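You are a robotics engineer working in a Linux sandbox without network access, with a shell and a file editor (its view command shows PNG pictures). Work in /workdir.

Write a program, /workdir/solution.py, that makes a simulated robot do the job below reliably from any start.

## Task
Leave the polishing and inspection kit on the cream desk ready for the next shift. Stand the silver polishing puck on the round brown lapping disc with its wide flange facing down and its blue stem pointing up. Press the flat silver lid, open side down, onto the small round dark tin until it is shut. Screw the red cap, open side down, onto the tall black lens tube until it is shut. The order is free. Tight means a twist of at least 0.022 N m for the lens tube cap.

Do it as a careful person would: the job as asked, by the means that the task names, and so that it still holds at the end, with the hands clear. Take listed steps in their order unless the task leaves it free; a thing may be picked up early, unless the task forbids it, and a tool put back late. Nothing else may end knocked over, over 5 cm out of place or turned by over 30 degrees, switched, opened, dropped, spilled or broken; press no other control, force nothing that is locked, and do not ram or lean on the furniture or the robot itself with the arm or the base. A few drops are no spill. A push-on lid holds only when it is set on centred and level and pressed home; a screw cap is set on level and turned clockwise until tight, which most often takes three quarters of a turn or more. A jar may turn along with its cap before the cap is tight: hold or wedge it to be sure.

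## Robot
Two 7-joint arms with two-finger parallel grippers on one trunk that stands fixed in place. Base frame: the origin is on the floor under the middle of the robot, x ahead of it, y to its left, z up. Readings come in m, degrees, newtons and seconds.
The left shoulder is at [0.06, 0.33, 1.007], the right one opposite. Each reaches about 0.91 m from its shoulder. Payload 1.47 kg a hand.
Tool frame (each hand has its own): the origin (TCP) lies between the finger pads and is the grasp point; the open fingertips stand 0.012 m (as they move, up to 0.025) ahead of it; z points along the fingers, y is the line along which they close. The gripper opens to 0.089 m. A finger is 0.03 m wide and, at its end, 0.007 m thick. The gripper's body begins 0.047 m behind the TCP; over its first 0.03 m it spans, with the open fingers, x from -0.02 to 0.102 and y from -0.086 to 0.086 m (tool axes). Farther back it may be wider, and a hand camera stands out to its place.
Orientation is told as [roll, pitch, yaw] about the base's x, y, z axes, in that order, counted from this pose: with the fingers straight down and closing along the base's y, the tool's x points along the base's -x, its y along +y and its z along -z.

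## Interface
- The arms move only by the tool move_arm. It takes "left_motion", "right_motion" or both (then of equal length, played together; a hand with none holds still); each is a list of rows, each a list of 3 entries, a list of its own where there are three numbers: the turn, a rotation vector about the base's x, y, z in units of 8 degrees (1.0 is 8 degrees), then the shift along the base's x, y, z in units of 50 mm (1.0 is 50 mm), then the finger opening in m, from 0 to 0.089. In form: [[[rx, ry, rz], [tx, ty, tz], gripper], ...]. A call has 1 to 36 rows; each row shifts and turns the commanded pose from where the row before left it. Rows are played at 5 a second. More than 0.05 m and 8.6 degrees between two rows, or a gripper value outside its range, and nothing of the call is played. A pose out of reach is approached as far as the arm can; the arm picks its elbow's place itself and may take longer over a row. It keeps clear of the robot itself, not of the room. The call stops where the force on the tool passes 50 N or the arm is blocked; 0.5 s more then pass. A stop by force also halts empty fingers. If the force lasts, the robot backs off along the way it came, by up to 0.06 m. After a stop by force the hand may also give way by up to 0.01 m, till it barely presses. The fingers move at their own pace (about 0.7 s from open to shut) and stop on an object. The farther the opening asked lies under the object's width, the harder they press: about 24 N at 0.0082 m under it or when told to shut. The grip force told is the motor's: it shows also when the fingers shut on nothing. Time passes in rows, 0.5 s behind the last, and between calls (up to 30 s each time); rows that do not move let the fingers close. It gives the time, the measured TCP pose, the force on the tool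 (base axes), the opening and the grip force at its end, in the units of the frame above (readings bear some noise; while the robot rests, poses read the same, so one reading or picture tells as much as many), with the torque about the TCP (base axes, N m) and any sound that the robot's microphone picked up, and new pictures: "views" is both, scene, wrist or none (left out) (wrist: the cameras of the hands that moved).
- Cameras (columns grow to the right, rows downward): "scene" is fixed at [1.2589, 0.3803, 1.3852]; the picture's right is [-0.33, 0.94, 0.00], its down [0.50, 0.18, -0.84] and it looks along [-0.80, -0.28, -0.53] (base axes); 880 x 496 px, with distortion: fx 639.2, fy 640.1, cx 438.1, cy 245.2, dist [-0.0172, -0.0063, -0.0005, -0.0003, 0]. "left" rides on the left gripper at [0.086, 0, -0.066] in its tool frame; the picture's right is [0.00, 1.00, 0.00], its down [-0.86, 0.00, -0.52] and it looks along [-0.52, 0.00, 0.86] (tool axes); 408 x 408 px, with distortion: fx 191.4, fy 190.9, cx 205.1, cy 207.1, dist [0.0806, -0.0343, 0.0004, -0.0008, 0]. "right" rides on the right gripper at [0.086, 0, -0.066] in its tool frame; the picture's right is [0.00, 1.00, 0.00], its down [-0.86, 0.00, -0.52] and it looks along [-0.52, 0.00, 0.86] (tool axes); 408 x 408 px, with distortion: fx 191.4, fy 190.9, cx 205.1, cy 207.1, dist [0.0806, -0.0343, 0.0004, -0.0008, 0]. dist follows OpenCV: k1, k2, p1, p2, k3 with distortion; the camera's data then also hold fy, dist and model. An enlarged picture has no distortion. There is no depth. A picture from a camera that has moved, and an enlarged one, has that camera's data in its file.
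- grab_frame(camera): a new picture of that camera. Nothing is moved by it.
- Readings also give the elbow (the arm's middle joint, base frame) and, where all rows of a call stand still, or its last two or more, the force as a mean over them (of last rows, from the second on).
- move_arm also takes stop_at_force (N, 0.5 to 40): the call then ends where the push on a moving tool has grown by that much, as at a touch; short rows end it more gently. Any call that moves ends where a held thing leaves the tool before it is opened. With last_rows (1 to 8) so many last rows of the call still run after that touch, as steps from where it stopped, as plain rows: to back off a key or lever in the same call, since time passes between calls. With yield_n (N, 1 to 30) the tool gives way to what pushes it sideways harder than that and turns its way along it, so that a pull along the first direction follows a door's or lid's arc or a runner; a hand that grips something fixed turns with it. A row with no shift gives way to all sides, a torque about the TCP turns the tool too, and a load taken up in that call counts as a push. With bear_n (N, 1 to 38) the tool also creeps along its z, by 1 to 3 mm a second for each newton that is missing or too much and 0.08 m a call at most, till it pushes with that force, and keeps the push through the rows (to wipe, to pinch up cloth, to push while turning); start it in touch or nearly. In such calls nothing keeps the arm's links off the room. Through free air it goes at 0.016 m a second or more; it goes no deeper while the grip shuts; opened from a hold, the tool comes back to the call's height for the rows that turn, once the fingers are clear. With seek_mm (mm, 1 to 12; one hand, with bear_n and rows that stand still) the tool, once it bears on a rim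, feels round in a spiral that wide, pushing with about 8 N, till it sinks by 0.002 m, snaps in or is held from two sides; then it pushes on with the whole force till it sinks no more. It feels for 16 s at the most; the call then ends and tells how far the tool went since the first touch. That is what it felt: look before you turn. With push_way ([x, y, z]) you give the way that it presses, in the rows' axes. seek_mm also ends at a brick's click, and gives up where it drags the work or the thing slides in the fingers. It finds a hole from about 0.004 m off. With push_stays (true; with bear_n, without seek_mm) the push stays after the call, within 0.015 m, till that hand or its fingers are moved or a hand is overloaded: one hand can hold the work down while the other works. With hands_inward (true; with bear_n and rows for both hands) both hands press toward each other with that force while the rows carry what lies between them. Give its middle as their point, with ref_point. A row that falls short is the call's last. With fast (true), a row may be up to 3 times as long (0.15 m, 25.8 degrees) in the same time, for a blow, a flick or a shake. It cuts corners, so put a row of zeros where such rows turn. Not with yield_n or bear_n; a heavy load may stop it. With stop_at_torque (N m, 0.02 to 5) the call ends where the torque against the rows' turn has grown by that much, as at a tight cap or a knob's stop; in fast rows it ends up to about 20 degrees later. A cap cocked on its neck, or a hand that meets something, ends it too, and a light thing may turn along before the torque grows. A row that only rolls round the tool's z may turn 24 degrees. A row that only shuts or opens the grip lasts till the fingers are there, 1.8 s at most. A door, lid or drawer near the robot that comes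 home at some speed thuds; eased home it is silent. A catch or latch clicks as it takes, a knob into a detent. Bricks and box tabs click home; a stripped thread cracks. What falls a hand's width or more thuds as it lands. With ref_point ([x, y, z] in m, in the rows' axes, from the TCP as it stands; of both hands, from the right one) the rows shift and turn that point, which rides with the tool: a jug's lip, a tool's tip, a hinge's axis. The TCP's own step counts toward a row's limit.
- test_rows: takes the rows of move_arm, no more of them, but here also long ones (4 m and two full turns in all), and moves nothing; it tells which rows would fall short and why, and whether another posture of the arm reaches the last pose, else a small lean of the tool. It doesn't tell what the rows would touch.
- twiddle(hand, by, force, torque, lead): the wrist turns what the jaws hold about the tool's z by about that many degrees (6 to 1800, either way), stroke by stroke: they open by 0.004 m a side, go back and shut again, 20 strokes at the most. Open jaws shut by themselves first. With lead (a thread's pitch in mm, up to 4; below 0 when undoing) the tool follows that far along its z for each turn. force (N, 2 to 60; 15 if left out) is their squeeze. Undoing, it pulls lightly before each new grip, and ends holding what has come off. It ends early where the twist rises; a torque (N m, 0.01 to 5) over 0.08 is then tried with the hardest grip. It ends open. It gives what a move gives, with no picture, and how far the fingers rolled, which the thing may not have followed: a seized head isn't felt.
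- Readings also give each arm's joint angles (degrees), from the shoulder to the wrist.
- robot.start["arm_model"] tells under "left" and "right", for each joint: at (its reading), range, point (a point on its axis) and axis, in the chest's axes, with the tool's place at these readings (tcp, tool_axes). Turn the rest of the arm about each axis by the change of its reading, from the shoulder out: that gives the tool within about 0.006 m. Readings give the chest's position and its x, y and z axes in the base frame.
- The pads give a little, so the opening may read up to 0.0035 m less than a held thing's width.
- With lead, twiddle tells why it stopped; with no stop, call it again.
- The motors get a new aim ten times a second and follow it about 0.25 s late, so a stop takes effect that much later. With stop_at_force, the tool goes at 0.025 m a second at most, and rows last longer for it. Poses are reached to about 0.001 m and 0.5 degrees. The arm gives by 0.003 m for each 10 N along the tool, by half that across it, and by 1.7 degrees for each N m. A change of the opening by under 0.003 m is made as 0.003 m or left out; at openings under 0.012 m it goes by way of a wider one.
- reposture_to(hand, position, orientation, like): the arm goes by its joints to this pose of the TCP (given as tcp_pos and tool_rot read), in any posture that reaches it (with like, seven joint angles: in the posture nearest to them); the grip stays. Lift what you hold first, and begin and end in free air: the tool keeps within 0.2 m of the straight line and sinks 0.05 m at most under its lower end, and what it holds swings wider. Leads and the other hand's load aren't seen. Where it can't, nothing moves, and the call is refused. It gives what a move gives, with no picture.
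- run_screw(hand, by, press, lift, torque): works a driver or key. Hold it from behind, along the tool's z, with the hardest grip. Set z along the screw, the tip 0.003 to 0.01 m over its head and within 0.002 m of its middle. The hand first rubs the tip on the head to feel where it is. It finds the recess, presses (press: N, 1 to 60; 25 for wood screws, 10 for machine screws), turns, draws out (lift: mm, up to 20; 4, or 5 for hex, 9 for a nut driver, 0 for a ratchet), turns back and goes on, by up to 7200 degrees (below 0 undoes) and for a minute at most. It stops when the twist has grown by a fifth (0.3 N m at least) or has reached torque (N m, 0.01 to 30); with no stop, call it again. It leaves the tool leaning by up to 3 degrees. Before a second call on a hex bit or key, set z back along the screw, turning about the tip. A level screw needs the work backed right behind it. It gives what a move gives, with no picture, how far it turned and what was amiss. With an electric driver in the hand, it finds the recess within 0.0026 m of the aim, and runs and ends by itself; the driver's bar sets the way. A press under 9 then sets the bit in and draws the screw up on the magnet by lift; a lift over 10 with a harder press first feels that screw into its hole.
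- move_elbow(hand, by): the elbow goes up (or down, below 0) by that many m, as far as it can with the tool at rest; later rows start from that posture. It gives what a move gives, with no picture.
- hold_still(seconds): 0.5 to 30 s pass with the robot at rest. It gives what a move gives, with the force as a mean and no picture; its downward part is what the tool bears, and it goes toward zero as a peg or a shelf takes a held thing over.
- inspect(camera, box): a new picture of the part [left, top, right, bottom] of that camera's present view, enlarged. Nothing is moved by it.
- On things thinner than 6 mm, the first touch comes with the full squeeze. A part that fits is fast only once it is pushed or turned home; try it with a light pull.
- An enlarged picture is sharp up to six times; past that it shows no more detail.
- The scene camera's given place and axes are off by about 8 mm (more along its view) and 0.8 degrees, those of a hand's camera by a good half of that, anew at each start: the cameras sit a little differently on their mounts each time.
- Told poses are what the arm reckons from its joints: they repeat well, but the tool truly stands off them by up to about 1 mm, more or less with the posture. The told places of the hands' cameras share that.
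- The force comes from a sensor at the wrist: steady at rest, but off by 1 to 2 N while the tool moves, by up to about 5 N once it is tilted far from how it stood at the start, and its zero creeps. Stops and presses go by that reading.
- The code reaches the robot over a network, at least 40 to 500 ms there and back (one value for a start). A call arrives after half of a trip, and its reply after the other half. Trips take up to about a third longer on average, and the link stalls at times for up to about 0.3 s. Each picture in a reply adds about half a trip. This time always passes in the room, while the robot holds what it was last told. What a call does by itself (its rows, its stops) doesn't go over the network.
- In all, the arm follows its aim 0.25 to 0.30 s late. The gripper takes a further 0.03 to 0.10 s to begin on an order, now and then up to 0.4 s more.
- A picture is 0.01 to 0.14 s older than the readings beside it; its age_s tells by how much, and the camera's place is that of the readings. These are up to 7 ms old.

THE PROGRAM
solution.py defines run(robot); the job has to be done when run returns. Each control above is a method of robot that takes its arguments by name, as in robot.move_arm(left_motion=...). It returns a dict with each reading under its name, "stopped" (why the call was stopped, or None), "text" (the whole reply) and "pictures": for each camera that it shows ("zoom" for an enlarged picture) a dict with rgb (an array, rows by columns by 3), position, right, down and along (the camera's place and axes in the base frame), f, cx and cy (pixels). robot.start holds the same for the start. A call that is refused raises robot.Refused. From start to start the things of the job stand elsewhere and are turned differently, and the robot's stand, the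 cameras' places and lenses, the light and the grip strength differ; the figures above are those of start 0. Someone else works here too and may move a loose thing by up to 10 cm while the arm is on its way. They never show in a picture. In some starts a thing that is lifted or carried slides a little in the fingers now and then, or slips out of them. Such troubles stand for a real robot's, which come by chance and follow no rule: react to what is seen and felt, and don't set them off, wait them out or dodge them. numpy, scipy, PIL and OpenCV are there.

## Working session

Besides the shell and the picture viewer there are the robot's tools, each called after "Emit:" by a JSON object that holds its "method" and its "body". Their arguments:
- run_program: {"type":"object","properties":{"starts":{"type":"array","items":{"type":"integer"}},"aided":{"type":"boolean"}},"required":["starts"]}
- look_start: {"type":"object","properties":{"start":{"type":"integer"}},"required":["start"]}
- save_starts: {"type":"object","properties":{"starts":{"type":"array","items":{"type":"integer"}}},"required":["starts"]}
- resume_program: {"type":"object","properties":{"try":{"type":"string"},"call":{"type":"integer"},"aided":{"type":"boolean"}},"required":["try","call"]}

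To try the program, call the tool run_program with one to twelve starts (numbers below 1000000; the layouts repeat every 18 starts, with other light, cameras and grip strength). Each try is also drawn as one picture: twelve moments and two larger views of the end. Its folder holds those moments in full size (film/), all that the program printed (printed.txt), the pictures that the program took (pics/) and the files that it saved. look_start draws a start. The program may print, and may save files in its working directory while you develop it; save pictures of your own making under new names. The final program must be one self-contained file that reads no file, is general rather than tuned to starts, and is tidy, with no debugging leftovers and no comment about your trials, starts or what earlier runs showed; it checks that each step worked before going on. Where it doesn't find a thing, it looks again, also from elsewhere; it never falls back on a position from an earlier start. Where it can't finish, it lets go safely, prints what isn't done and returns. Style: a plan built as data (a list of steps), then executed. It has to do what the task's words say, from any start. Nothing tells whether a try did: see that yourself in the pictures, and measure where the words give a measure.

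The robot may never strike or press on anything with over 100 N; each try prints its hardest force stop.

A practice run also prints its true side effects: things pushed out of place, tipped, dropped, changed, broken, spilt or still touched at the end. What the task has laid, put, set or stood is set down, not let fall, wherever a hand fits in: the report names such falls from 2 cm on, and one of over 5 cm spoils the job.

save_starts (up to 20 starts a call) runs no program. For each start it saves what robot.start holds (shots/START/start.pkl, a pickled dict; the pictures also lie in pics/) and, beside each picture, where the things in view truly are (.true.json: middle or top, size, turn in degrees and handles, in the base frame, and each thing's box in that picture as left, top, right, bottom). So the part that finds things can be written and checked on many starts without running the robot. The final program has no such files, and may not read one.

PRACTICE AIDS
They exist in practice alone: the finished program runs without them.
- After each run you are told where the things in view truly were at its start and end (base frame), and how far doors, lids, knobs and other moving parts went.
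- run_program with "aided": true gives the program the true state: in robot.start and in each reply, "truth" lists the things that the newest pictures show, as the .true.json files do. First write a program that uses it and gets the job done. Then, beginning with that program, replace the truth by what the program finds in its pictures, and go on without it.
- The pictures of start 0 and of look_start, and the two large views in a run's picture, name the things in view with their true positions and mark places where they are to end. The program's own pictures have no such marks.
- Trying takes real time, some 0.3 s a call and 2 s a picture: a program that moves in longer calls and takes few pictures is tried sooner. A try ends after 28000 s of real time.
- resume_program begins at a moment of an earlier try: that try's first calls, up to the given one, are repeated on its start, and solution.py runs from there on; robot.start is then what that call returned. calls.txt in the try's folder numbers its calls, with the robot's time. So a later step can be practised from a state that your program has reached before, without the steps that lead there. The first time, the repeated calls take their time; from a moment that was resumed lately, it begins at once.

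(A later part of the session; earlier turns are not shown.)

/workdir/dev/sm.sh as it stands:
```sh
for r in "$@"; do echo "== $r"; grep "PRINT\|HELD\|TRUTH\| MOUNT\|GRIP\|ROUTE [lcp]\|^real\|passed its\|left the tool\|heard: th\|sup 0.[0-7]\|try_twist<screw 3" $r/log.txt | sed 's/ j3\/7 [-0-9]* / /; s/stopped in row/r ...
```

Emit:
{"method": "run_program", "body": {"starts": [20,22,36,39,42,44,46,47,48,49,51,53], "aided": true}}

```text
start 20: the program ran to its end; ended at 450 s after 210 calls; force stops 0; side effects: none; picture: runs/020_start20/film.png
truly, at the start (base frame, m): polishing puck middle [0.849, -0.042, 0.771], turned -38.0 degrees; lapping disc middle [0.702, 0.092, 0.752], turned 6.0 degrees; gel tin middle [0.652, -0.096, 0.758], turned 34.0 degrees; extra long lens tube middle [0.598, -0.381, 0.8], turned 85.0 degrees; lens tube cap middle [0.691, -0.4, 0.756], turned -90.0 degrees; gel tin lid middle [0.701, -0.22, 0.752], turned -90.0 degrees; lens case middle [0.776, -0.491, 0.761], turned -90.0 degrees
truly, at the end (base frame, m): polishing puck middle [0.702, 0.09, 0.775], turned -34.0 degrees; lapping disc middle [0.702, 0.092, 0.752], turned 6.0 degrees; gel tin middle [0.653, -0.097, 0.758], turned 33.0 degrees; extra long lens tube middle [0.599, -0.383, 0.8], turned 71.0 degrees; lens tube cap middle [0.599, -0.383, 0.856], turned -104.0 degrees; mounted lens middle [0.65, 0.453, 0.756], turned -90.0 degrees; spare lamp supply current dial middle [0.494, 0.813, 0.848], turned to 0.0 degrees (shut 0.0, open 180.0); stereo microscope power button middle [0.683, 0.383, 0.778], slid to -0.0 (shut 0.0, open 0.002); spare amplifier middle [0.67, 0.84, 1.03], turned -108.0 degrees; microscope head middle [0.812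, 0.313, 1.02], slid to 0.0238 (shut 0.0, open 0.024)
truly, parts that move: microscope head slides from 0 (shut) to 24 (open) mm: 23.8 at the start, 23.8 to 23.8 on the way, 23.8 at the end; stereo microscope power button slides from 0 (shut) to 2 (open) mm: -0 at the start, -0 to -0 on the way, -0 at the end; microscope zoom knob turns from 0 (shut) to 120 (open) degrees: 0 at the start, 0 to 0 on the way, 0 at the end; spare lamp supply current dial turns from 0 (shut) to 180 (open) degrees: 0 at the start, 0 to 0 on the way, 0 at the end; microscope focus knob turns from 0 (shut) to 300 (open) degrees: 297.5 at the start, 297.5 to 297.5 on the way, 297.5 at the end
done: press the lid onto the tin
done: screw the cap onto the lens tube
done: stand the puck on the lapping disc

start 22: the program ran to its end; ended at 476 s after 244 calls; force stops 0; side effects: none; picture: runs/020_start22/film.png
truly, at the start (base frame, m): polishing puck middle [0.717, 0.125, 0.771], turned -87.0 degrees; lapping disc middle [0.589, 0.081, 0.752], turned -34.0 degrees; gel tin middle [0.64, -0.051, 0.758], turned -68.0 degrees; extra long lens tube middle [0.693, -0.203, 0.8], turned -117.0 degrees; spare amplifier middle [0.62, 0.89, 1.03], turned -108.0 degrees; spare lamp supply current dial middle [0.444, 0.863, 0.848], turned to 0.0 degrees (shut 0.0, open 180.0); mounted lens middle [0.6, 0.503, 0.756], turned -90.0 degrees; spare lamp supply middle [0.62, 0.89, 0.85], turned -108.0 degrees; stereo microscope power button middle [0.633, 0.433, 0.778], slid to -0.0 (shut 0.0, open 0.002); lens tube cap middle [0.57, -0.235, 0.756], turned -90.0 degrees; microscope zoom knob middle [0.786, 0.41, 1.01], turned to 0.0 degrees (shut 0.0, open 120.0); microscope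 head middle [0.762, 0.363, 1.02], slid to 0.0238 (shut 0.0, open 0.024); gel tin lid middle [0.58, -0.055, 0.752], turned -90.0 degrees; lens case middle [0.655, -0.326, 0.761], turned -90.0 degrees
truly, at the end (base frame, m): polishing puck middle [0.59, 0.081, 0.775], turned -46.0 degrees; lapping disc middle [0.589, 0.081, 0.752], turned -34.0 degrees; gel tin middle [0.639, -0.049, 0.758], turned -71.0 degrees; extra long lens tube middle [0.695, -0.203, 0.8], turned -130.0 degrees; mounted lens middle [0.6, 0.503, 0.756], turned -90.0 degrees; microscope head middle [0.762, 0.363, 1.02], slid to 0.0238 (shut 0.0, open 0.024); parts box middle [0.672, -0.447, 0.8], turned -96.0 degrees; microscope zoom knob middle [0.786, 0.41, 1.01], turned to 0.0 degrees (shut 0.0, open 120.0); lens case middle [0.655, -0.326, 0.761], turned -90.0 degrees
truly, parts that move: spare lamp supply current dial turns from 0 (shut) to 180 (open) degrees: 0 at the start, 0 to 0 on the way, 0 at the end; stereo microscope power button slides from 0 (shut) to 2 (open) mm: -0 at the start, -0 to -0 on the way, -0 at the end; microscope zoom knob turns from 0 (shut) to 120 (open) degrees: 0 at the start, 0 to 0 on the way, 0 at the end; microscope head slides from 0 (shut) to 24 (open) mm: 23.8 at the start, 23.8 to 23.8 on the way, 23.8 at the end
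done: press the lid onto the tin
done: screw the cap onto the lens tube
done: stand the puck on the lapping disc

start 36: the program ran to its end; ended at 453 s after 242 calls; force stops 1, the hardest at 50 N; side effects: none; picture: runs/020_start36/film.png
truly, at the start (base frame, m): polishing puck middle [0.727, 0.172, 0.771], turned 160.0 degrees; lapping disc middle [0.556, 0.165, 0.752], turned 98.0 degrees; gel tin middle [0.657, 0.057, 0.758], turned -41.0 degrees; extra long lens tube middle [0.599, -0.352, 0.8], turned -142.0 degrees; gel tin lid middle [0.525, -0.17, 0.752], turned -90.0 degrees; lens tube cap middle [0.515, -0.35, 0.756], turned -90.0 degrees; mounted lens middle [0.6, 0.503, 0.756], turned -90.0 degrees; lens case middle [0.6, -0.441, 0.761], turned -90.0 degrees; stereo microscope power button middle [0.633, 0.433, 0.778], slid to -0.0 (shut 0.0, open 0.002); parts box middle [0.705, -0.15, 0.775], turned -90.0 degrees; spare lamp supply current dial middle [0.444, 0.863, 0.848], turned to 0.0 degrees (shut 0.0, open 180.0); microscope head middle [0.762, 0.363, 1.02], slid to 0.0238 (shut 0.0, open 0.024); microscope zoom knob middle [0.786, 0.41, 1.01], turned to 0.0 degrees (shut 0.0, open 120.0); spare amplifier middle [0.62, 0.89, 1.03], turned -108.0 degrees
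truly, at the end (base frame, m): polishing puck middle [0.557, 0.166, 0.775], turned 155.0 degrees; lapping disc middle [0.556, 0.165, 0.752], turned 98.0 degrees; gel tin middle [0.659, 0.057, 0.758], turned -41.0 degrees; extra long lens tube middle [0.601, -0.351, 0.8], turned -166.0 degrees; lens tube cap middle [0.601, -0.351, 0.856], turned 16.0 degrees; parts box middle [0.617, -0.562, 0.8], turned -96.0 degrees; lens case middle [0.6, -0.441, 0.761], turned -90.0 degrees; mounted lens middle [0.6, 0.503, 0.756], turned -90.0 degrees; microscope head middle [0.762, 0.363, 1.02], slid to 0.0238 (shut 0.0, open 0.024); microscope zoom knob middle [0.786, 0.41, 1.01], turned to 0.0 degrees (shut 0.0, open 120.0)
truly, parts that move: stereo microscope power button slides from 0 (shut) to 2 (open) mm: -0 at the start, -0 to -0 on the way, -0 at the end; spare lamp supply current dial turns from 0 (shut) to 180 (open) degrees: 0 at the start, 0 to 0 on the way, 0 at the end; microscope head slides from 0 (shut) to 24 (open) mm: 23.8 at the start, 23.8 to 23.8 on the way, 23.8 at the end; microscope zoom knob turns from 0 (shut) to 120 (open) degrees: 0 at the start, 0 to 0 on the way, 0 at the end; microscope focus knob turns from 0 (shut) to 300 (open) degrees: 297.5 at the start, 297.5 to 297.5 on the way, 297.5 at the end
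done: press the lid onto the tin
done: screw the cap onto the lens tube
done: stand the puck on the lapping disc

start 39: the program ran to its end; ended at 394 s after 215 calls; force stops 0; side effects: none; picture: runs/020_start39/film.png
truly, at the start (base frame, m): polishing puck middle [0.844, 0.125, 0.771], turned 77.0 degrees; lapping disc middle [0.653, 0.105, 0.752], turned -77.0 degrees; gel tin middle [0.641, -0.021, 0.758], turned 30.0 degrees; extra long lens tube middle [0.682, -0.524, 0.8], turned 70.0 degrees; mounted lens middle [0.6, 0.453, 0.756], turned -90.0 degrees; stereo microscope power button middle [0.633, 0.383, 0.778], slid to -0.0 (shut 0.0, open 0.002); gel tin lid middle [0.53, -0.22, 0.752], turned -90.0 degrees; lens tube cap middle [0.52, -0.4, 0.756], turned -90.0 degrees; microscope head middle [0.762, 0.313, 1.02], slid to 0.0238 (shut 0.0, open 0.024); spare amplifier middle [0.62, 0.84, 1.03], turned -108.0 degrees; spare lamp supply middle [0.62, 0.84, 0.85], turned -108.0 degrees
truly, at the end (base frame, m): polishing puck middle [0.654, 0.104, 0.775], turned 61.0 degrees; lapping disc middle [0.653, 0.105, 0.752], turned -77.0 degrees; gel tin middle [0.642, -0.021, 0.758], turned 30.0 degrees; extra long lens tube middle [0.683, -0.526, 0.8], turned 60.0 degrees; lens tube cap middle [0.683, -0.526, 0.856], turned -105.0 degrees; parts box middle [0.622, -0.612, 0.8], turned -96.0 degrees; lens case middle [0.605, -0.491, 0.761], turned -90.0 degrees; mounted lens middle [0.6, 0.453, 0.756], turned -90.0 degrees; microscope head middle [0.762, 0.313, 1.02], slid to 0.0238 (shut 0.0, open 0.024); microscope zoom knob middle [0.786, 0.36, 1.01], turned to 0.0 degrees (shut 0.0, open 120.0); spare amplifier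 middle [0.62, 0.84, 1.03], turned -108.0 degrees
truly, parts that move: stereo microscope power button slides from 0 (shut) to 2 (open) mm: -0 at the start, -0 to -0 on the way, -0 at the end; microscope head slides from 0 (shut) to 24 (open) mm: 23.8 at the start, 23.8 to 23.8 on the way, 23.8 at the end; microscope zoom knob turns from 0 (shut) to 120 (open) degrees: 0 at the start, 0 to 0 on the way, 0 at the end; microscope focus knob turns from 0 (shut) to 300 (open) degrees: 297.5 at the start, 297.5 to 297.5 on the way, 297.5 at the end
done: press the lid onto the tin
done: screw the cap onto the lens tube
done: stand the puck on the lapping disc

start 42: the program ran to its end; ended at 633 s after 371 calls; force stops 0; side effects: none; picture: runs/020_start42/film.png
truly, at the start (base frame, m): polishing puck middle [0.819, 0.143, 0.771], turned 16.0 degrees; lapping disc middle [0.584, 0.123, 0.752], turned -94.0 degrees; gel tin middle [0.555, -0.117, 0.758], turned 39.0 degrees; extra long lens tube middle [0.642, -0.356, 0.8], turned -52.0 degrees; mounted lens middle [0.6, 0.503, 0.756], turned -90.0 degrees; lens tube cap middle [0.517, -0.35, 0.756], turned -90.0 degrees; gel tin lid middle [0.527, -0.17, 0.752], turned -90.0 degrees; stereo microscope power button middle [0.633, 0.433, 0.778], slid to -0.0 (shut 0.0, open 0.002); microscope head middle [0.762, 0.363, 1.02], slid to 0.0238 (shut 0.0, open 0.024); microscope zoom knob middle [0.786, 0.41, 1.01], turned to 0.0 degrees (shut 0.0, open 120.0); spare lamp supply current dial middle [0.444, 0.863, 0.848], turned to 0.0 degrees (shut 0.0, open 180.0); spare amplifier middle [0.62, 0.89, 1.03], turned -108.0 degrees; lens case middle [0.602, -0.441, 0.761], turned -90.0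 degrees
truly, at the end (base frame, m): polishing puck middle [0.583, 0.123, 0.775], turned 8.0 degrees; lapping disc middle [0.584, 0.123, 0.752], turned -94.0 degrees; gel tin middle [0.554, -0.116, 0.758], turned 39.0 degrees; extra long lens tube middle [0.641, -0.354, 0.8], turned -64.0 degrees; lens tube cap middle [0.641, -0.354, 0.856], turned -62.0 degrees; parts box middle [0.619, -0.562, 0.8], turned -96.0 degrees; mounted lens middle [0.6, 0.503, 0.756], turned -90.0 degrees; lens case middle [0.602, -0.441, 0.761], turned -90.0 degrees; microscope head middle [0.762, 0.363, 1.02], slid to 0.0238 (shut 0.0, open 0.024); microscope zoom knob middle [0.786, 0.41, 1.01], turned to 0.0 degrees (shut 0.0, open 120.0)
truly, parts that move: stereo microscope power button slides from 0 (shut) to 2 (open) mm: -0 at the start, -0 to -0 on the way, -0 at the end; microscope head slides from 0 (shut) to 24 (open) mm: 23.8 at the start, 23.8 to 23.8 on the way, 23.8 at the end; microscope zoom knob turns from 0 (shut) to 120 (open) degrees: 0 at the start, 0 to 0 on the way, 0 at the end; spare lamp supply current dial turns from 0 (shut) to 180 (open) degrees: 0 at the start, 0 to 0 on the way, 0 at the end; microscope focus knob turns from 0 (shut) to 300 (open) degrees: 297.5 at the start, 297.5 to 297.5 on the way, 297.5 at the end
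done: press the lid onto the tin
done: screw the cap onto the lens tube
trouble while trying to stand the puck on the lapping disc: the fingers did not close on the puck
trouble while trying to stand the puck on the lapping disc: the puck slipped out of the fingers
trouble while trying to stand the puck on the lapping disc: the puck slipped out of the fingers
done: stand the puck on the lapping disc

start 44: the program ran to its end; ended at 406 s after 213 calls; force stops 0; side effects: none; picture: runs/020_start44/film.png
truly, at the start (base frame, m): polishing puck middle [0.781, 0.188, 0.771], turned 65.0 degrees; lapping disc middle [0.655, 0.137, 0.752], turned 109.0 degrees; gel tin middle [0.679, -0.192, 0.758], turned 111.0 degrees; extra long lens tube middle [0.563, -0.364, 0.8], turned -42.0 degrees; lens tube cap middle [0.57, -0.252, 0.756], turned -90.0 degrees; mounted lens middle [0.6, 0.503, 0.756], turned -90.0 degrees; lens case middle [0.655, -0.343, 0.761], turned -90.0 degrees; spare amplifier middle [0.62, 0.89, 1.03], turned -108.0 degrees; stereo microscope power button middle [0.633, 0.433, 0.778], slid to -0.0 (shut 0.0, open 0.002); gel tin lid middle [0.58, -0.072, 0.752], turned -90.0 degrees; microscope zoom knob middle [0.786, 0.41, 1.01], turned to 0.0 degrees (shut 0.0, open 120.0); parts box middle [0.672, -0.464, 0.8], turned -96.0 degrees; microscope head middle [0.762, 0.363, 1.02], slid to 0.0238 (shut 0.0, open 0.024); spare lamp supply middle [0.62, 0.89, 0.85], turned -108.0 degrees; stereo microscope middle [0.766, 0.363, 0.916], turned -90.0 degrees; parts box middle [0.76, -0.052, 0.775], turned -90.0 degrees
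truly, at the end (base frame, m): polishing puck middle [0.655, 0.136, 0.775], turned 99.0 degrees; lapping disc middle [0.655, 0.137, 0.752], turned 109.0 degrees; extra long lens tube middle [0.564, -0.374, 0.8], turned -62.0 degrees; lens tube cap middle [0.564, -0.374, 0.856], turned -117.0 degrees; mounted lens middle [0.6, 0.503, 0.756], turned -90.0 degrees; microscope head middle [0.761, 0.363, 1.018], slid to 0.0215 (shut 0.0, open 0.024); parts box middle [0.672, -0.464, 0.8], turned -96.0 degrees; microscope zoom knob middle [0.786, 0.411, 1.007], turned to 0.0 degrees (shut 0.0, open 120.0); lens case middle [0.655, -0.343, 0.761], turned -90.0 degrees
truly, parts that move: stereo microscope power button slides from 0 (shut) to 2 (open) mm: -0 at the start, -0 to -0 on the way, -0 at the end; microscope zoom knob turns from 0 (shut) to 120 (open) degrees: 0 at the start, 0 to 0 on the way, 0 at the end; microscope head slides from 0 (shut) to 24 (open) mm: 23.8 at the start, 21.5 to 23.8 on the way, 21.5 at the end; microscope focus knob turns from 0 (shut) to 300 (open) degrees: 268.7 at the start, 268.7 to 268.7 on the way, 268.7 at the end
done: press the lid onto the tin
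done: screw the cap onto the lens tube
done: stand the puck on the lapping disc

start 46: the program ran to its end; ended at 380 s after 211 calls; force stops 0; side effects: none; picture: runs/020_start46/film.png
truly, at the start (base frame, m): polishing puck middle [0.748, 0.187, 0.771], turned -175.0 degrees; lapping disc middle [0.593, 0.055, 0.752], turned 15.0 degrees; gel tin middle [0.713, -0.176, 0.758], turned 174.0 degrees; extra long lens tube middle [0.563, -0.401, 0.8], turned 78.0 degrees; mounted lens middle [0.6, 0.503, 0.756], turned -90.0 degrees; stereo microscope power button middle [0.633, 0.433, 0.778], slid to -0.0 (shut 0.0, open 0.002); microscope zoom knob middle [0.786, 0.41, 1.01], turned to 0.0 degrees (shut 0.0, open 120.0); microscope head middle [0.762, 0.363, 1.02], slid to 0.0238 (shut 0.0, open 0.024); spare lamp supply middle [0.62, 0.89, 0.85], turned -108.0 degrees; stereo microscope middle [0.766, 0.363, 0.916], turned -90.0 degrees; microscope focus knob middle [0.866, 0.325, 0.9], turned to 297.5 degrees (shut 0.0, open 300.0); lens tube cap middle [0.641, -0.35, 0.756], turned -90.0 degrees
truly, at the end (base frame, m): polishing puck middle [0.593, 0.054, 0.775], turned -175.0 degrees; lapping disc middle [0.593, 0.055, 0.752], turned 15.0 degrees; gel tin middle [0.714, -0.177, 0.758], turned 174.0 degrees; extra long lens tube middle [0.564, -0.402, 0.8], turned 69.0 degrees; lens tube cap middle [0.564, -0.402, 0.856], turned -96.0 degrees; mounted lens middle [0.6, 0.503, 0.756], turned -90.0 degrees; microscope head middle [0.762, 0.363, 1.02], slid to 0.0238 (shut 0.0, open 0.024); microscope zoom knob middle [0.786, 0.41, 1.01], turned to 0.0 degrees (shut 0.0, open 120.0); parts box middle [0.743, -0.562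, 0.8], turned -96.0 degrees
truly, parts that move: stereo microscope power button slides from 0 (shut) to 2 (open) mm: -0 at the start, -0 to -0 on the way, -0 at the end; microscope zoom knob turns from 0 (shut) to 120 (open) degrees: 0 at the start, 0 to 0 on the way, 0 at the end; microscope head slides from 0 (shut) to 24 (open) mm: 23.8 at the start, 23.8 to 23.8 on the way, 23.8 at the end; microscope focus knob turns from 0 (shut) to 300 (open) degrees: 297.5 at the start, 297.5 to 297.5 on the way, 297.5 at the end
done: press the lid onto the tin
done: screw the cap onto the lens tube
done: stand the puck on the lapping disc

start 47: the program ran to its end; ended at 445 s after 258 calls; force stops 0; side effects: none; picture: runs/020_start47/film.png
truly, at the start (base frame, m): polishing puck middle [0.653, 0.17, 0.771], turned -6.0 degrees; lapping disc middle [0.788, 0.181, 0.752], turned 12.0 degrees; gel tin middle [0.6, 0.001, 0.758], turned -29.0 degrees; extra long lens tube middle [0.52, -0.156, 0.8], turned -99.0 degrees; spare lamp supply current dial middle [0.444, 0.863, 0.848], turned to 0.0 degrees (shut 0.0, open 180.0); spare amplifier middle [0.62, 0.89, 1.03], turned -108.0 degrees; mounted lens middle [0.6, 0.503, 0.756], turned -90.0 degrees; spare lamp supply middle [0.62, 0.89, 0.85], turned -108.0 degrees; stereo microscope power button middle [0.633, 0.433, 0.778], slid to -0.0 (shut 0.0, open 0.002); gel tin lid middle [0.636, -0.17, 0.752], turned -90.0 degrees; microscope zoom knob middle [0.786, 0.41, 1.01], turned to 0.0 degrees (shut 0.0, open 120.0); microscope head middle [0.762, 0.363, 1.02], slid to 0.0238 (shut 0.0, open 0.024); lens tube cap middle [0.626, -0.35, 0.756], turned -90.0 degrees
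truly, at the end (base frame, m): polishing puck middle [0.787, 0.181, 0.775], turned 1.0 degrees; lapping disc middle [0.788, 0.181, 0.752], turned 12.0 degrees; gel tin middle [0.6, 0.001, 0.758], turned -29.0 degrees; extra long lens tube middle [0.521, -0.151, 0.8], turned -121.0 degrees; mounted lens middle [0.6, 0.503, 0.756], turned -90.0 degrees; microscope head middle [0.762, 0.363, 1.02], slid to 0.0238 (shut 0.0, open 0.024); microscope zoom knob middle [0.786, 0.41, 1.01], turned to 0.0 degrees (shut 0.0, open 120.0); lens tube cap middle [0.521, -0.151, 0.856], turned -91.0 degrees; parts box middle [0.728, -0.562, 0.8], turned -96.0 degrees; lens case middle [0.711, -0.441, 0.761], turned -90.0 degrees
truly, parts that move: spare lamp supply current dial turns from 0 (shut) to 180 (open) degrees: 0 at the start, 0 to 0 on the way, 0 at the end; stereo microscope power button slides from 0 (shut) to 2 (open) mm: -0 at the start, -0 to -0 on the way, -0 at the end; microscope zoom knob turns from 0 (shut) to 120 (open) degrees: 0 at the start, 0 to 0 on the way, 0 at the end; microscope head slides from 0 (shut) to 24 (open) mm: 23.8 at the start, 23.8 to 23.8 on the way, 23.8 at the end; microscope focus knob turns from 0 (shut) to 300 (open) degrees: 297.5 at the start, 297.5 to 297.5 on the way, 297.5 at the end
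done: press the lid onto the tin
done: screw the cap onto the lens tube
trouble while trying to stand the puck on the lapping disc: the puck slipped out of the fingers
done: stand the puck on the lapping disc

start 48: the program ran to its end; ended at 591 s after 343 calls; force stops 0; side effects: none; picture: runs/020_start48/film.png
truly, at the start (base frame, m): polishing puck middle [0.694, 0.179, 0.771], turned 157.0 degrees; lapping disc middle [0.566, 0.105, 0.752], turned 73.0 degrees; gel tin middle [0.656, -0.234, 0.758], turned -154.0 degrees; extra long lens tube middle [0.555, -0.168, 0.8], turned 78.0 degrees; lens tube cap middle [0.57, -0.273, 0.756], turned -90.0 degrees; gel tin lid middle [0.58, -0.093, 0.752], turned -90.0 degrees; mounted lens middle [0.6, 0.503, 0.756], turned -90.0 degrees; spare lamp supply current dial middle [0.444, 0.863, 0.848], turned to 0.0 degrees (shut 0.0, open 180.0); stereo microscope power button middle [0.633, 0.433, 0.778], slid to -0.0 (shut 0.0, open 0.002); spare amplifier middle [0.62, 0.89, 1.03], turned -108.0 degrees; lens case middle [0.655, -0.364, 0.761], turned -90.0 degrees; microscope head middle [0.762, 0.363, 1.02], slid to 0.0238 (shut 0.0, open 0.024); microscope zoom knob middle [0.786, 0.41, 1.01], turned to 0.0 degrees (shut 0.0, open 120.0)
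truly, at the end (base frame, m): polishing puck middle [0.566, 0.105, 0.775], turned 71.0 degrees; lapping disc middle [0.566, 0.105, 0.752], turned 73.0 degrees; gel tin middle [0.655, -0.234, 0.758], turned -154.0 degrees; extra long lens tube middle [0.558, -0.163, 0.8], turned 24.0 degrees; mounted lens middle [0.6, 0.503, 0.756], turned -90.0 degrees; microscope head middle [0.762, 0.363, 1.02], slid to 0.0238 (shut 0.0, open 0.024); parts box middle [0.672, -0.484, 0.8], turned -96.0 degrees; microscope zoom knob middle [0.786, 0.41, 1.01], turned to 0.0 degrees (shut 0.0, open 120.0); lens case middle [0.655, -0.364, 0.761], turned -90.0 degrees; lens tube cap middle [0.558, -0.163, 0.856], turned -101.0 degrees
truly, parts that move: spare lamp supply current dial turns from 0 (shut) to 180 (open) degrees: 0 at the start, 0 to 0 on the way, 0 at the end; stereo microscope power button slides from 0 (shut) to 2 (open) mm: -0 at the start, -0 to -0 on the way, -0 at the end; microscope head slides from 0 (shut) to 24 (open) mm: 23.8 at the start, 23.8 to 23.8 on the way, 23.8 at the end; microscope zoom knob turns from 0 (shut) to 120 (open) degrees: 0 at the start, 0 to 0 on the way, 0 at the end; microscope focus knob turns from 0 (shut) to 300 (open) degrees: 297.5 at the start, 297.5 to 297.5 on the way, 297.5 at the end
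trouble while trying to press the lid onto the tin: the views of the left camera do not agree
trouble while trying to screw the cap onto the lens tube: the views of the left camera do not agree
done: stand the puck on the lapping disc
done: press the lid onto the tin
done: screw the cap onto the lens tube

start 49: the program ran to its end; ended at 406 s after 213 calls; force stops 0; side effects: none; picture: runs/020_start49/film.png
truly, at the start (base frame, m): polishing puck middle [0.771, 0.035, 0.771], turned -42.0 degrees; lapping disc middle [0.591, 0.089, 0.752], turned 107.0 degrees; gel tin middle [0.595, -0.072, 0.758], turned -152.0 degrees; extra long lens tube middle [0.64, -0.242, 0.8], turned 100.0 degrees; lens tube cap middle [0.57, -0.387, 0.756], turned -90.0 degrees; gel tin lid middle [0.58, -0.207, 0.752], turned -90.0 degrees; lens case middle [0.655, -0.477, 0.761], turned -90.0 degrees; mounted lens middle [0.6, 0.503, 0.756], turned -90.0 degrees; stereo microscope power button middle [0.633, 0.433, 0.778], slid to -0.0 (shut 0.0, open 0.002); parts box middle [0.672, -0.598, 0.8], turned -96.0 degrees; microscope head middle [0.762, 0.363, 1.02], slid to 0.0238 (shut 0.0, open 0.024); microscope zoom knob middle [0.786, 0.41, 1.01], turned to 0.0 degrees (shut 0.0, open 120.0); spare lamp supply current dial middle [0.444, 0.863, 0.848], turned to 0.0 degrees (shut 0.0, open 180.0); parts box middle [0.76, -0.187, 0.775], turned -90.0 degrees; spare amplifier middle [0.62, 0.89, 1.03], turned -108.0 degrees
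truly, at the end (base frame, m): polishing puck middle [0.591, 0.088, 0.775], turned -44.0 degrees; lapping disc middle [0.591, 0.089, 0.752], turned 107.0 degrees; gel tin middle [0.595, -0.072, 0.758], turned -153.0 degrees; extra long lens tube middle [0.641, -0.244, 0.8], turned 96.0 degrees; mounted lens middle [0.6, 0.503, 0.756], turned -90.0 degrees; microscope head middle [0.762, 0.363, 1.02], slid to 0.0238 (shut 0.0, open 0.024); microscope zoom knob middle [0.786, 0.41, 1.01], turned to 0.0 degrees (shut 0.0, open 120.0); lens case middle [0.655, -0.477, 0.761], turned -90.0 degrees; lens tube cap middle [0.641, -0.244, 0.856], turned -79.0 degrees
truly, parts that move: stereo microscope power button slides from 0 (shut) to 2 (open) mm: -0 at the start, -0 to -0 on the way, -0 at the end; microscope head slides from 0 (shut) to 24 (open) mm: 23.8 at the start, 23.8 to 23.8 on the way, 23.8 at the end; microscope zoom knob turns from 0 (shut) to 120 (open) degrees: 0 at the start, 0 to 0 on the way, 0 at the end; spare lamp supply current dial turns from 0 (shut) to 180 (open) degrees: 0 at the start, 0 to 0 on the way, 0 at the end; microscope focus knob turns from 0 (shut) to 300 (open) degrees: 297.5 at the start, 297.5 to 297.5 on the way, 297.5 at the end
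done: press the lid onto the tin
done: screw the cap onto the lens tube
done: stand the puck on the lapping disc

start 51: the program ran to its end; ended at 473 s after 278 calls; force stops 0; side effects: none; picture: runs/020_start51/film.png
truly, at the start (base frame, m): polishing puck middle [0.649, 0.14, 0.771], turned 1.0 degrees; lapping disc middle [0.756, 0.155, 0.752], turned 173.0 degrees; gel tin middle [0.597, -0.027, 0.758], turned 74.0 degrees; extra long lens tube middle [0.591, -0.212, 0.8], turned 10.0 degrees; lens tube cap middle [0.529, -0.35, 0.756], turned -90.0 degrees; gel tin lid middle [0.539, -0.17, 0.752], turned -90.0 degrees; lens case middle [0.614, -0.441, 0.761], turned -90.0 degrees; mounted lens middle [0.6, 0.503, 0.756], turned -90.0 degrees; spare lamp supply current dial middle [0.444, 0.863, 0.848], turned to 0.0 degrees (shut 0.0, open 180.0); stereo microscope power button middle [0.633, 0.433, 0.778], slid to -0.0 (shut 0.0, open 0.002); parts box middle [0.631, -0.562, 0.8], turned -96.0 degrees; spare amplifier middle [0.62, 0.89, 1.03], turned -108.0 degrees; parts box middle [0.719, -0.15, 0.775], turned -90.0 degrees; microscope head middle [0.762, 0.363, 1.02], slid to 0.0238 (shut 0.0, open 0.024)
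truly, at the end (base frame, m): polishing puck middle [0.755, 0.156, 0.775], turned -131.0 degrees; lapping disc middle [0.756, 0.155, 0.752], turned 173.0 degrees; gel tin middle [0.596, -0.024, 0.758], turned 74.0 degrees; extra long lens tube middle [0.593, -0.204, 0.8], turned 13.0 degrees; parts box middle [0.631, -0.562, 0.8], turned -96.0 degrees; mounted lens middle [0.6, 0.503, 0.756], turned -90.0 degrees; lens case middle [0.614, -0.441, 0.761], turned -90.0 degrees; microscope head middle [0.762, 0.363, 1.02], slid to 0.0238 (shut 0.0, open 0.024); microscope zoom knob middle [0.786, 0.41, 1.01], turned to 0.0 degrees (shut 0.0, open 120.0); lens tube cap middle [0.593, -0.204, 0.856], turned -78.0 degrees
truly, parts that move: spare lamp supply current dial turns from 0 (shut) to 180 (open) degrees: 0 at the start, 0 to 0 on the way, 0 at the end; stereo microscope power button slides from 0 (shut) to 2 (open) mm: -0 at the start, -0 to -0 on the way, -0 at the end; microscope head slides from 0 (shut) to 24 (open) mm: 23.8 at the start, 23.8 to 23.8 on the way, 23.8 at the end; microscope zoom knob turns from 0 (shut) to 120 (open) degrees: 0 at the start, 0 to 0 on the way, 0 at the end; microscope focus knob turns from 0 (shut) to 300 (open) degrees: 297.5 at the start, 297.5 to 297.5 on the way, 297.5 at the end
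done: press the lid onto the tin
done: screw the cap onto the lens tube
trouble while trying to stand the puck on the lapping disc: the puck is not where it was expected
done: stand the puck on the lapping disc

start 53: the program ran to its end; ended at 406 s after 221 calls; force stops 0; side effects: none; picture: runs/020_start53/film.png
truly, at the start (base frame, m): polishing puck middle [0.695, -0.083, 0.771], turned -91.0 degrees; lapping disc middle [0.683, 0.131, 0.752], turned 159.0 degrees; gel tin middle [0.589, -0.107, 0.758], turned 88.0 degrees; extra long lens tube middle [0.673, -0.45, 0.8], turned -7.0 degrees; lens tube cap middle [0.67, -0.35, 0.756], turned -90.0 degrees; gel tin lid middle [0.68, -0.17, 0.752], turned -90.0 degrees; microscope head middle [0.762, 0.363, 1.02], slid to 0.0238 (shut 0.0, open 0.024); lens case middle [0.755, -0.441, 0.761], turned -90.0 degrees; stereo microscope power button middle [0.633, 0.433, 0.778], slid to -0.0 (shut 0.0, open 0.002)
truly, at the end (base frame, m): polishing puck middle [0.684, 0.132, 0.775], turned -77.0 degrees; lapping disc middle [0.683, 0.131, 0.752], turned 159.0 degrees; gel tin middle [0.59, -0.106, 0.758], turned 88.0 degrees; extra long lens tube middle [0.676, -0.444, 0.8], turned -41.0 degrees; lens tube cap middle [0.676, -0.444, 0.856], turned -95.0 degrees; mounted lens middle [0.6, 0.503, 0.756], turned -90.0 degrees; microscope head middle [0.762, 0.363, 1.02], slid to 0.0238 (shut 0.0, open 0.024); microscope zoom knob middle [0.786, 0.41, 1.01], turned to 0.0 degrees (shut 0.0, open 120.0)
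truly, parts that move: microscope head slides from 0 (shut) to 24 (open) mm: 23.8 at the start, 23.8 to 23.8 on the way, 23.8 at the end; stereo microscope power button slides from 0 (shut) to 2 (open) mm: -0 at the start, -0 to -0 on the way, -0 at the end; microscope zoom knob turns from 0 (shut) to 120 (open) degrees: 0 at the start, 0 to 0 on the way, 0 at the end
done: press the lid onto the tin
done: screw the cap onto the lens tube
done: stand the puck on the lapping disc
```

```bash
cd /workdir && sh dev/sm.sh runs/020_start*
```

```text
== runs/020_start20
FIT 3 disc [702.84 85.49 748.29] d [0.4 -3.1 1.2] sup 0.78 true [0.702, 0.092] 0.75 0|z753.3|z750.5|z753.3|z750.5|GRIP lid right [9.9 0.0] room 36.5|HELD lid [0.8 -0.2 -0.2]|GRIP lid right [21.6 0.0] room 8.0|DONE press|GRIP cap right [-6.1 0.0] room 24.5|HELD cap [0.6 -0.7 -0.5]|GRIP cap right [-5.5 0.0] room 10.7|HELD cap [-1.3 0.4 1.5] tilt 1|HELD cap [-0.9 0.3 0.6] tilt 1|TWIST 0.04|DONE screw|GRIP puck left [-25.3 48.0] room 25.0|ROUTE puck +20 |HELD puck [-0.2 0.1 -0.8]|GRIP puck left [-20.5 0.0] room 36.0|DONE stand|real 998 cpu 53|
== runs/020_start22
FIT 6 lid [583.70 -47.07 747.68] d [-3.5 13.2 -7.8] sup 0.68 true [0.58, -0.055] 0.75 0|z751.9|z750.3|z751.9|z750.3|GRIP lid right [8.0 0.0] room 29.8|HELD lid [-0.3 -0.4 -0.6]|GRIP lid right [-4.4 0.0] room 8.0|HELD lid [-0.5 -0.2 -1.4]|GRIP lid right [-4.2 0.0] room 8.0|DONE press|GRIP cap right [-18.9 0.0] room 26.6|HELD cap [-1.8 -0.5 0.6] tilt 1|GRIP cap right [11.3 0.0] room 10.6|HELD cap [0.9 0.2 0.5]|HELD cap [0.0 0.5 -0.1]|TWIST 0.04|DONE screw|GRIP puck left [-67.2 0.0] room 29.3|HELD puck [-0.0 0.3 0.1]|GRIP puck left [-25.3 0.0] room 36.0|DONE stand|real 1107 cpu 57|
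== runs/020_start36
z751.7|z750.8|z751.7|z750.8|GRIP lid left [-46.8 0.0] room 37.6|HELD lid [0.3 -0.5 -0.3]|GRIP lid left [-24.4 0.0] room 8.0|DONE press|GRIP cap right [-142.3 0.0] room 17.6|HELD cap [1.6 0.1 -0.3] tilt 1|HELD cap [1.4 0.7 1.8]|GRIP cap right [-2.3 0.0] room 10.6|HELD cap [0.2 -0.5 -0.5]|TWIST 0.04|HELD cap [-0.7 0.3 -1.7] tilt 1|GRIP cap right [-2.4 0.0] room 10.6|HELD cap [0.4 -0.4 0.2]|HELD cap [0.6 0.2 -0.8] tilt 1|TWIST 0.07|DONE screw|GRIP puck left [-12.9 0.0] room 26.0|HELD puck [-0.6 -0.9 -0.2]|GRIP puck left [-18.2 0.0] room 36.0|DONE stand|real 1027 cpu 53|
== runs/020_start39
z749.9|z750.1|z749.9|z750.1|GRIP lid right [13.5 0.0] room 32.8|HELD lid [-1.8 -0.6 -0.9] tilt 1|GRIP lid right [38.0 0.0] room 8.1|DONE press|GRIP cap right [-8.0 0.0] room 40.0|HELD cap [-1.5 -1.6 -0.0]|GRIP cap right [-67.3 0.0] room 10.7|HELD cap [0.0 1.6 0.4]|HELD cap [1.8 -0.3 2.1]|HELD cap [0.5 1.9 -0.8]|TWIST 0.04|DONE screw|GRIP puck left [-4.3 30.0] room 27.5|FIT 23 puck [843.84 123.90 749.91] d [-2.2 -5.3 -0.4] sup 0.78 true [0.844, 0.125] 0.75 0|HELD puck [0.2 0.1 -0.7]|GRIP puck left [-20.8 0.0] room 36.0|DONE stand|real 883 cpu 50|
== runs/020_start42
z751.1|z750.4|z751.1|z750.4|GRIP lid right [49.3 0.0] room 25.8|HELD lid [-0.1 -0.2 -0.3]|GRIP lid right [23.4 0.0] room 8.1|DONE press|GRIP cap right [-42.0 0.0] room 37.6|HELD cap [0.6 -0.7 0.6]|HELD cap [0.3 0.0 -3.3] tilt 1|GRIP cap right [-2.5 0.0] room 10.6|HELD cap [-0.8 -0.2 1.3]|HELD cap [-1.8 0.1 -0.6]|TWIST 0.04|DONE screw|GRIP puck left [-13.6 20.0] room 40.0|TRUTH puck [0.819, 0.143, 0.771] [0.897, 0.129, 0.771]|TROUBLE stand: the fingers did not close on the puck|GRIP puck left [-13.3 40.0] room 40.0|HELD puck [42.5 9.9 -45.3]|TROUBLE stand: the puck slipped out of the fingers|GRIP puck left [-16.2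 0.0] room 40.0|HELD puck [31.0 8.1 -43.9]|TROUBLE stand: the puck slipped out of the fingers|GRIP puck left [-16.2 0.0] room 40.0|HELD puck [0.1 0.0 -7.2]|GRIP puck left [-21.6 0.0] room 36.0|DONE stand|real 1464 cpu 99|
== runs/020_start44
z750.6|z751.1|z750.6|z751.1|GRIP lid right [26.4 0.0] room 32.0|HELD lid [0.2 -0.2 -0.9] tilt 1|GRIP lid right [62.5 0.0] room 7.9|DONE press|GRIP cap right [9.2 0.0] room 25.3|HELD cap [-1.2 -0.2 -0.2]|TRUTH tube [0.563, -0.364, 0.8] [0.564, -0.37, 0.801] tilt 4|TRUTH tube [0.564, -0.37, 0.801] [0.564, -0.373, 0.8] tilt 1|TRUTH cap [0.563, -0.366, 0.86] [0.564, -0.372, 0.859] tilt 1|GRIP cap right [-4.0 0.0] room 10.6|HELD cap [0.6 0.0 0.5]|HELD cap [0.0 -0.1 -0.7]|TWIST 0.05|DONE screw|GRIP puck left [-51.1 10.0] room 26.7|HELD puck [-0.6 0.1 -0.1]|GRIP puck left [-18.0 0.0] room 36.0|DONE stand|real 933 cpu 50|
== runs/020_start46
z751.5|z750.3|z751.5|z750.3|GRIP lid right [5.2 0.0] room 25.7|HELD lid [1.2 0.8 -0.0]|GRIP lid right [-6.9 0.0] room 8.1|DONE press|GRIP cap right [-1.8 0.0] room 28.2|HELD cap [0.7 0.5 1.0]|GRIP cap right [-8.2 0.0] room 10.7|HELD cap [-0.2 -0.3 1.0]|HELD cap [-1.6 -0.5 0.0]|TWIST 0.02|DONE screw|GRIP puck left [-31.8 0.0] room 24.9|HELD puck [-1.5 0.8 0.2]|GRIP puck left [-27.4 0.0] room 36.0|DONE stand|real 857 cpu 54|
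== runs/020_start47
z750.0|z751.5|z750.0|z751.5|GRIP lid right [15.7 0.0] room 36.7|HELD lid [-1.3 0.4 -0.8]|GRIP lid right [31.5 0.0] room 7.9|DONE press|GRIP cap right [-1.5 0.0] room 40.0|HELD cap [-1.6 0.1 -0.9]|GRIP cap right [20.7 0.0] room 10.7|HELD cap [-0.0 -0.1 0.3] tilt 1|HELD cap [0.5 0.5 -2.0] tilt 1|TWIST 0.04|DONE screw|GRIP puck left [-14.9 10.0] room 28.5|HELD puck [-25.7 -12.9 -46.4]|TROUBLE stand: the puck slipped out of the fingers|GRIP puck left [-14.7 10.0] room 26.5|HELD puck [0.0 0.2 -1.0]|GRIP puck left [-11.6 10.0] room 27.3|DONE stand|real 1103 cpu 71|
== runs/020_start48
FIT 1 puck [698.44 176.50 744.49] d [6.8 -1.5 -12.2] sup 0.59 true [0.694, 0.179] 0.75 0|FIT 2 puck [692.92 176.35 750.27] d [-5.5 -0.1 5.8] sup 0.64 true [0.694, 0.179] 0.75 0|FIT 4 puck [695.95 178.20 752.13] d [0.7 1.8 1.1] sup 0.61 true [0.694, 0.179] 0.75 0|FIT 5 puck [697.99 178.58 751.73] d [2.5 1.7 0.4] sup 0.71 true [0.694, 0.179] 0.75 0|FIT 6 puck [695.10 180.47 749.69] d [-0.9 3.3 -1.7] sup 0.65 true [0.694, 0.179] 0.75 0|TROUBLE press: the views of the left camera do not agree|FIT 7 lid [579.52 -98.71 743.98] d [1.6 -3.9 -12.7] sup 0.56 true [0.58, -0.093] 0.75 0|FIT 9 lid [577.98 -99.69 748.58] d [1.0 -2.9 -1.5] sup 0.53 true [0.58, -0.093] 0.75 0|FIT 10 lid [580.03 -94.18 750.48] d [2.8 3.5 0.9] sup 0.64 true [0.58, -0.093] 0.75 0|FIT 11 lid [580.01 -98.13 748.25] d [2.0 -1.3 -1.6] sup 0.59 true [0.58, -0.093] 0.75 0|FIT 12 lid [580.59 -93.38 746.39] d [2.2 3.7 -3.1] sup 0.53 true [0.58, -0.093] 0.75 0|TROUBLE screw: the views of the left camera do not agree|FIT 13 disc [565.93 103.33 762.14] d [0.2 9.6 5.5] sup 0.79 true [0.566, 0.105] 0.75 0|z749.3|z750.4|z749.3|z750.4|GRIP puck left [56.6 0.0] room 26.6|HELD puck [-0.7 0.9 0.3]|GRIP puck left [-24.0 0.0] room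 36.0|DONE stand|GRIP lid right [34.7 0.0] room 18.3|ROUTE lid +90 |HELD lid [-1.1 -0.5 -0.5]|GRIP lid right [9.3 0.0] room 8.0|DONE press|GRIP cap right [-23.1 0.0] room 26.1|HELD cap [-0.8 -0.5 -0.4]|GRIP cap right [18.2 0.0] room 10.6|HELD cap [-0.6 0.3 1.0] tilt 1|HELD cap [-0.6 0.3 -1.0]|TWIST 0.05|HELD cap [-0.9 0.5 -2.0]|TWIST 0.03|HELD cap [-1.5 0.7 -1.4]|TWIST 0.07|DONE screw|real 1297 cpu 95|
== runs/020_start49
z750.3|z750.5|z750.3|z750.5|GRIP lid right [113.5 -5.0] room 13.9|HELD lid [-0.3 0.1 -1.2]|GRIP lid right [-4.2 0.0] room 8.0|DONE press|GRIP cap right [-5.8 0.0] room 40.0|HELD cap [1.2 0.4 0.0]|GRIP cap right [8.6 0.0] room 10.7|HELD cap [-1.7 0.3 -0.2]|HELD cap [-2.2 0.4 -1.1]|TWIST 0.06|DONE screw|GRIP puck left [-22.5 20.0] room 40.0|HELD puck [1.6 0.3 -1.1] tilt 1|GRIP puck left [-24.5 0.0] room 36.0|DONE stand|real 957 cpu 54|
== runs/020_start51
z750.0|z750.5|z750.0|z750.5|GRIP lid right [108.8 -5.0] room 13.5|FIT 13 lid [537.35 -166.47 752.26] d [-0.6 0.5 2.0] sup 0.72 true [0.539, -0.17] 0.75 0|HELD lid [-1.4 0.2 0.5]|GRIP lid right [9.5 0.0] room 8.0|HELD lid [1.0 -0.4 0.1]|GRIP lid right [9.8 0.0] room 8.0|DONE press|GRIP cap right [-1.7 0.0] room 40.0|HELD cap [0.6 -0.1 0.6]|TRUTH tube [0.591, -0.212, 0.8] [0.592, -0.206, 0.801] tilt 4|TRUTH tube [0.592, -0.206, 0.801] [0.593, -0.205, 0.8]|TRUTH cap [0.591, -0.21, 0.86] [0.593, -0.205, 0.858]|GRIP cap right [12.7 0.0] room 10.6|HELD cap [-1.7 0.2 1.4]|HELD cap [-2.0 0.3 -0.5]|TWIST 0.04|DONE screw|GRIP puck left [-7.6 10.0] room 26.4|TRUTH puck [0.649, 0.14, 0.771] [0.659, 0.179, 0.771]|TRUTH puck [0.659, 0.179, 0.771] [0.663, 0.193, 0.771]|FIT 26 puck [659.71 154.71 750.09] d [12.1 11.6 0.2] sup 0.10 true [0.663, 0.193] 0.75 0|TRUTH puck [0.663, 0.193, 0.771] [0.67, 0.22, 0.771]|FIT 27 puck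 [627.82 124.22 750.01] d [-19.8 -18.9 0.1] sup 0.00 true [0.67, 0.22] 0.75 0|TROUBLE stand: the puck is not where it was expected|GRIP puck left [109.9 10.0] room 12.3|ROUTE puck +0 detour|HELD puck [0.3 -0.3 0.2] tilt 1|GRIP puck left [-14.1 10.0] room 34.7|DONE stand|real 1160 cpu 72|
== runs/020_start53
z750.2|z749.8|z750.2|z749.8|GRIP lid right [34.8 0.0] room 27.6|HELD lid [-2.4 0.4 -0.4]|GRIP lid right [22.9 0.0] room 8.1|DONE press|GRIP cap right [-41.4 0.0] room 25.5|HELD cap [-1.0 0.4 -0.2] tilt 1|GRIP cap right [-11.1 0.0] room 10.6|HELD cap [-0.3 -0.4 1.5] tilt 1|HELD cap [-0.4 -0.6 -0.5] tilt 1|TWIST 0.05|HELD cap [-0.8 -0.3 -1.3]|TWIST 0.07|DONE screw|GRIP puck left [-33.0 20.0] room 40.0|HELD puck [0.4 0.0 -3.9]|GRIP puck left [-17.7 0.0] room 36.0|DONE stand|real 997 cpu 51|
```

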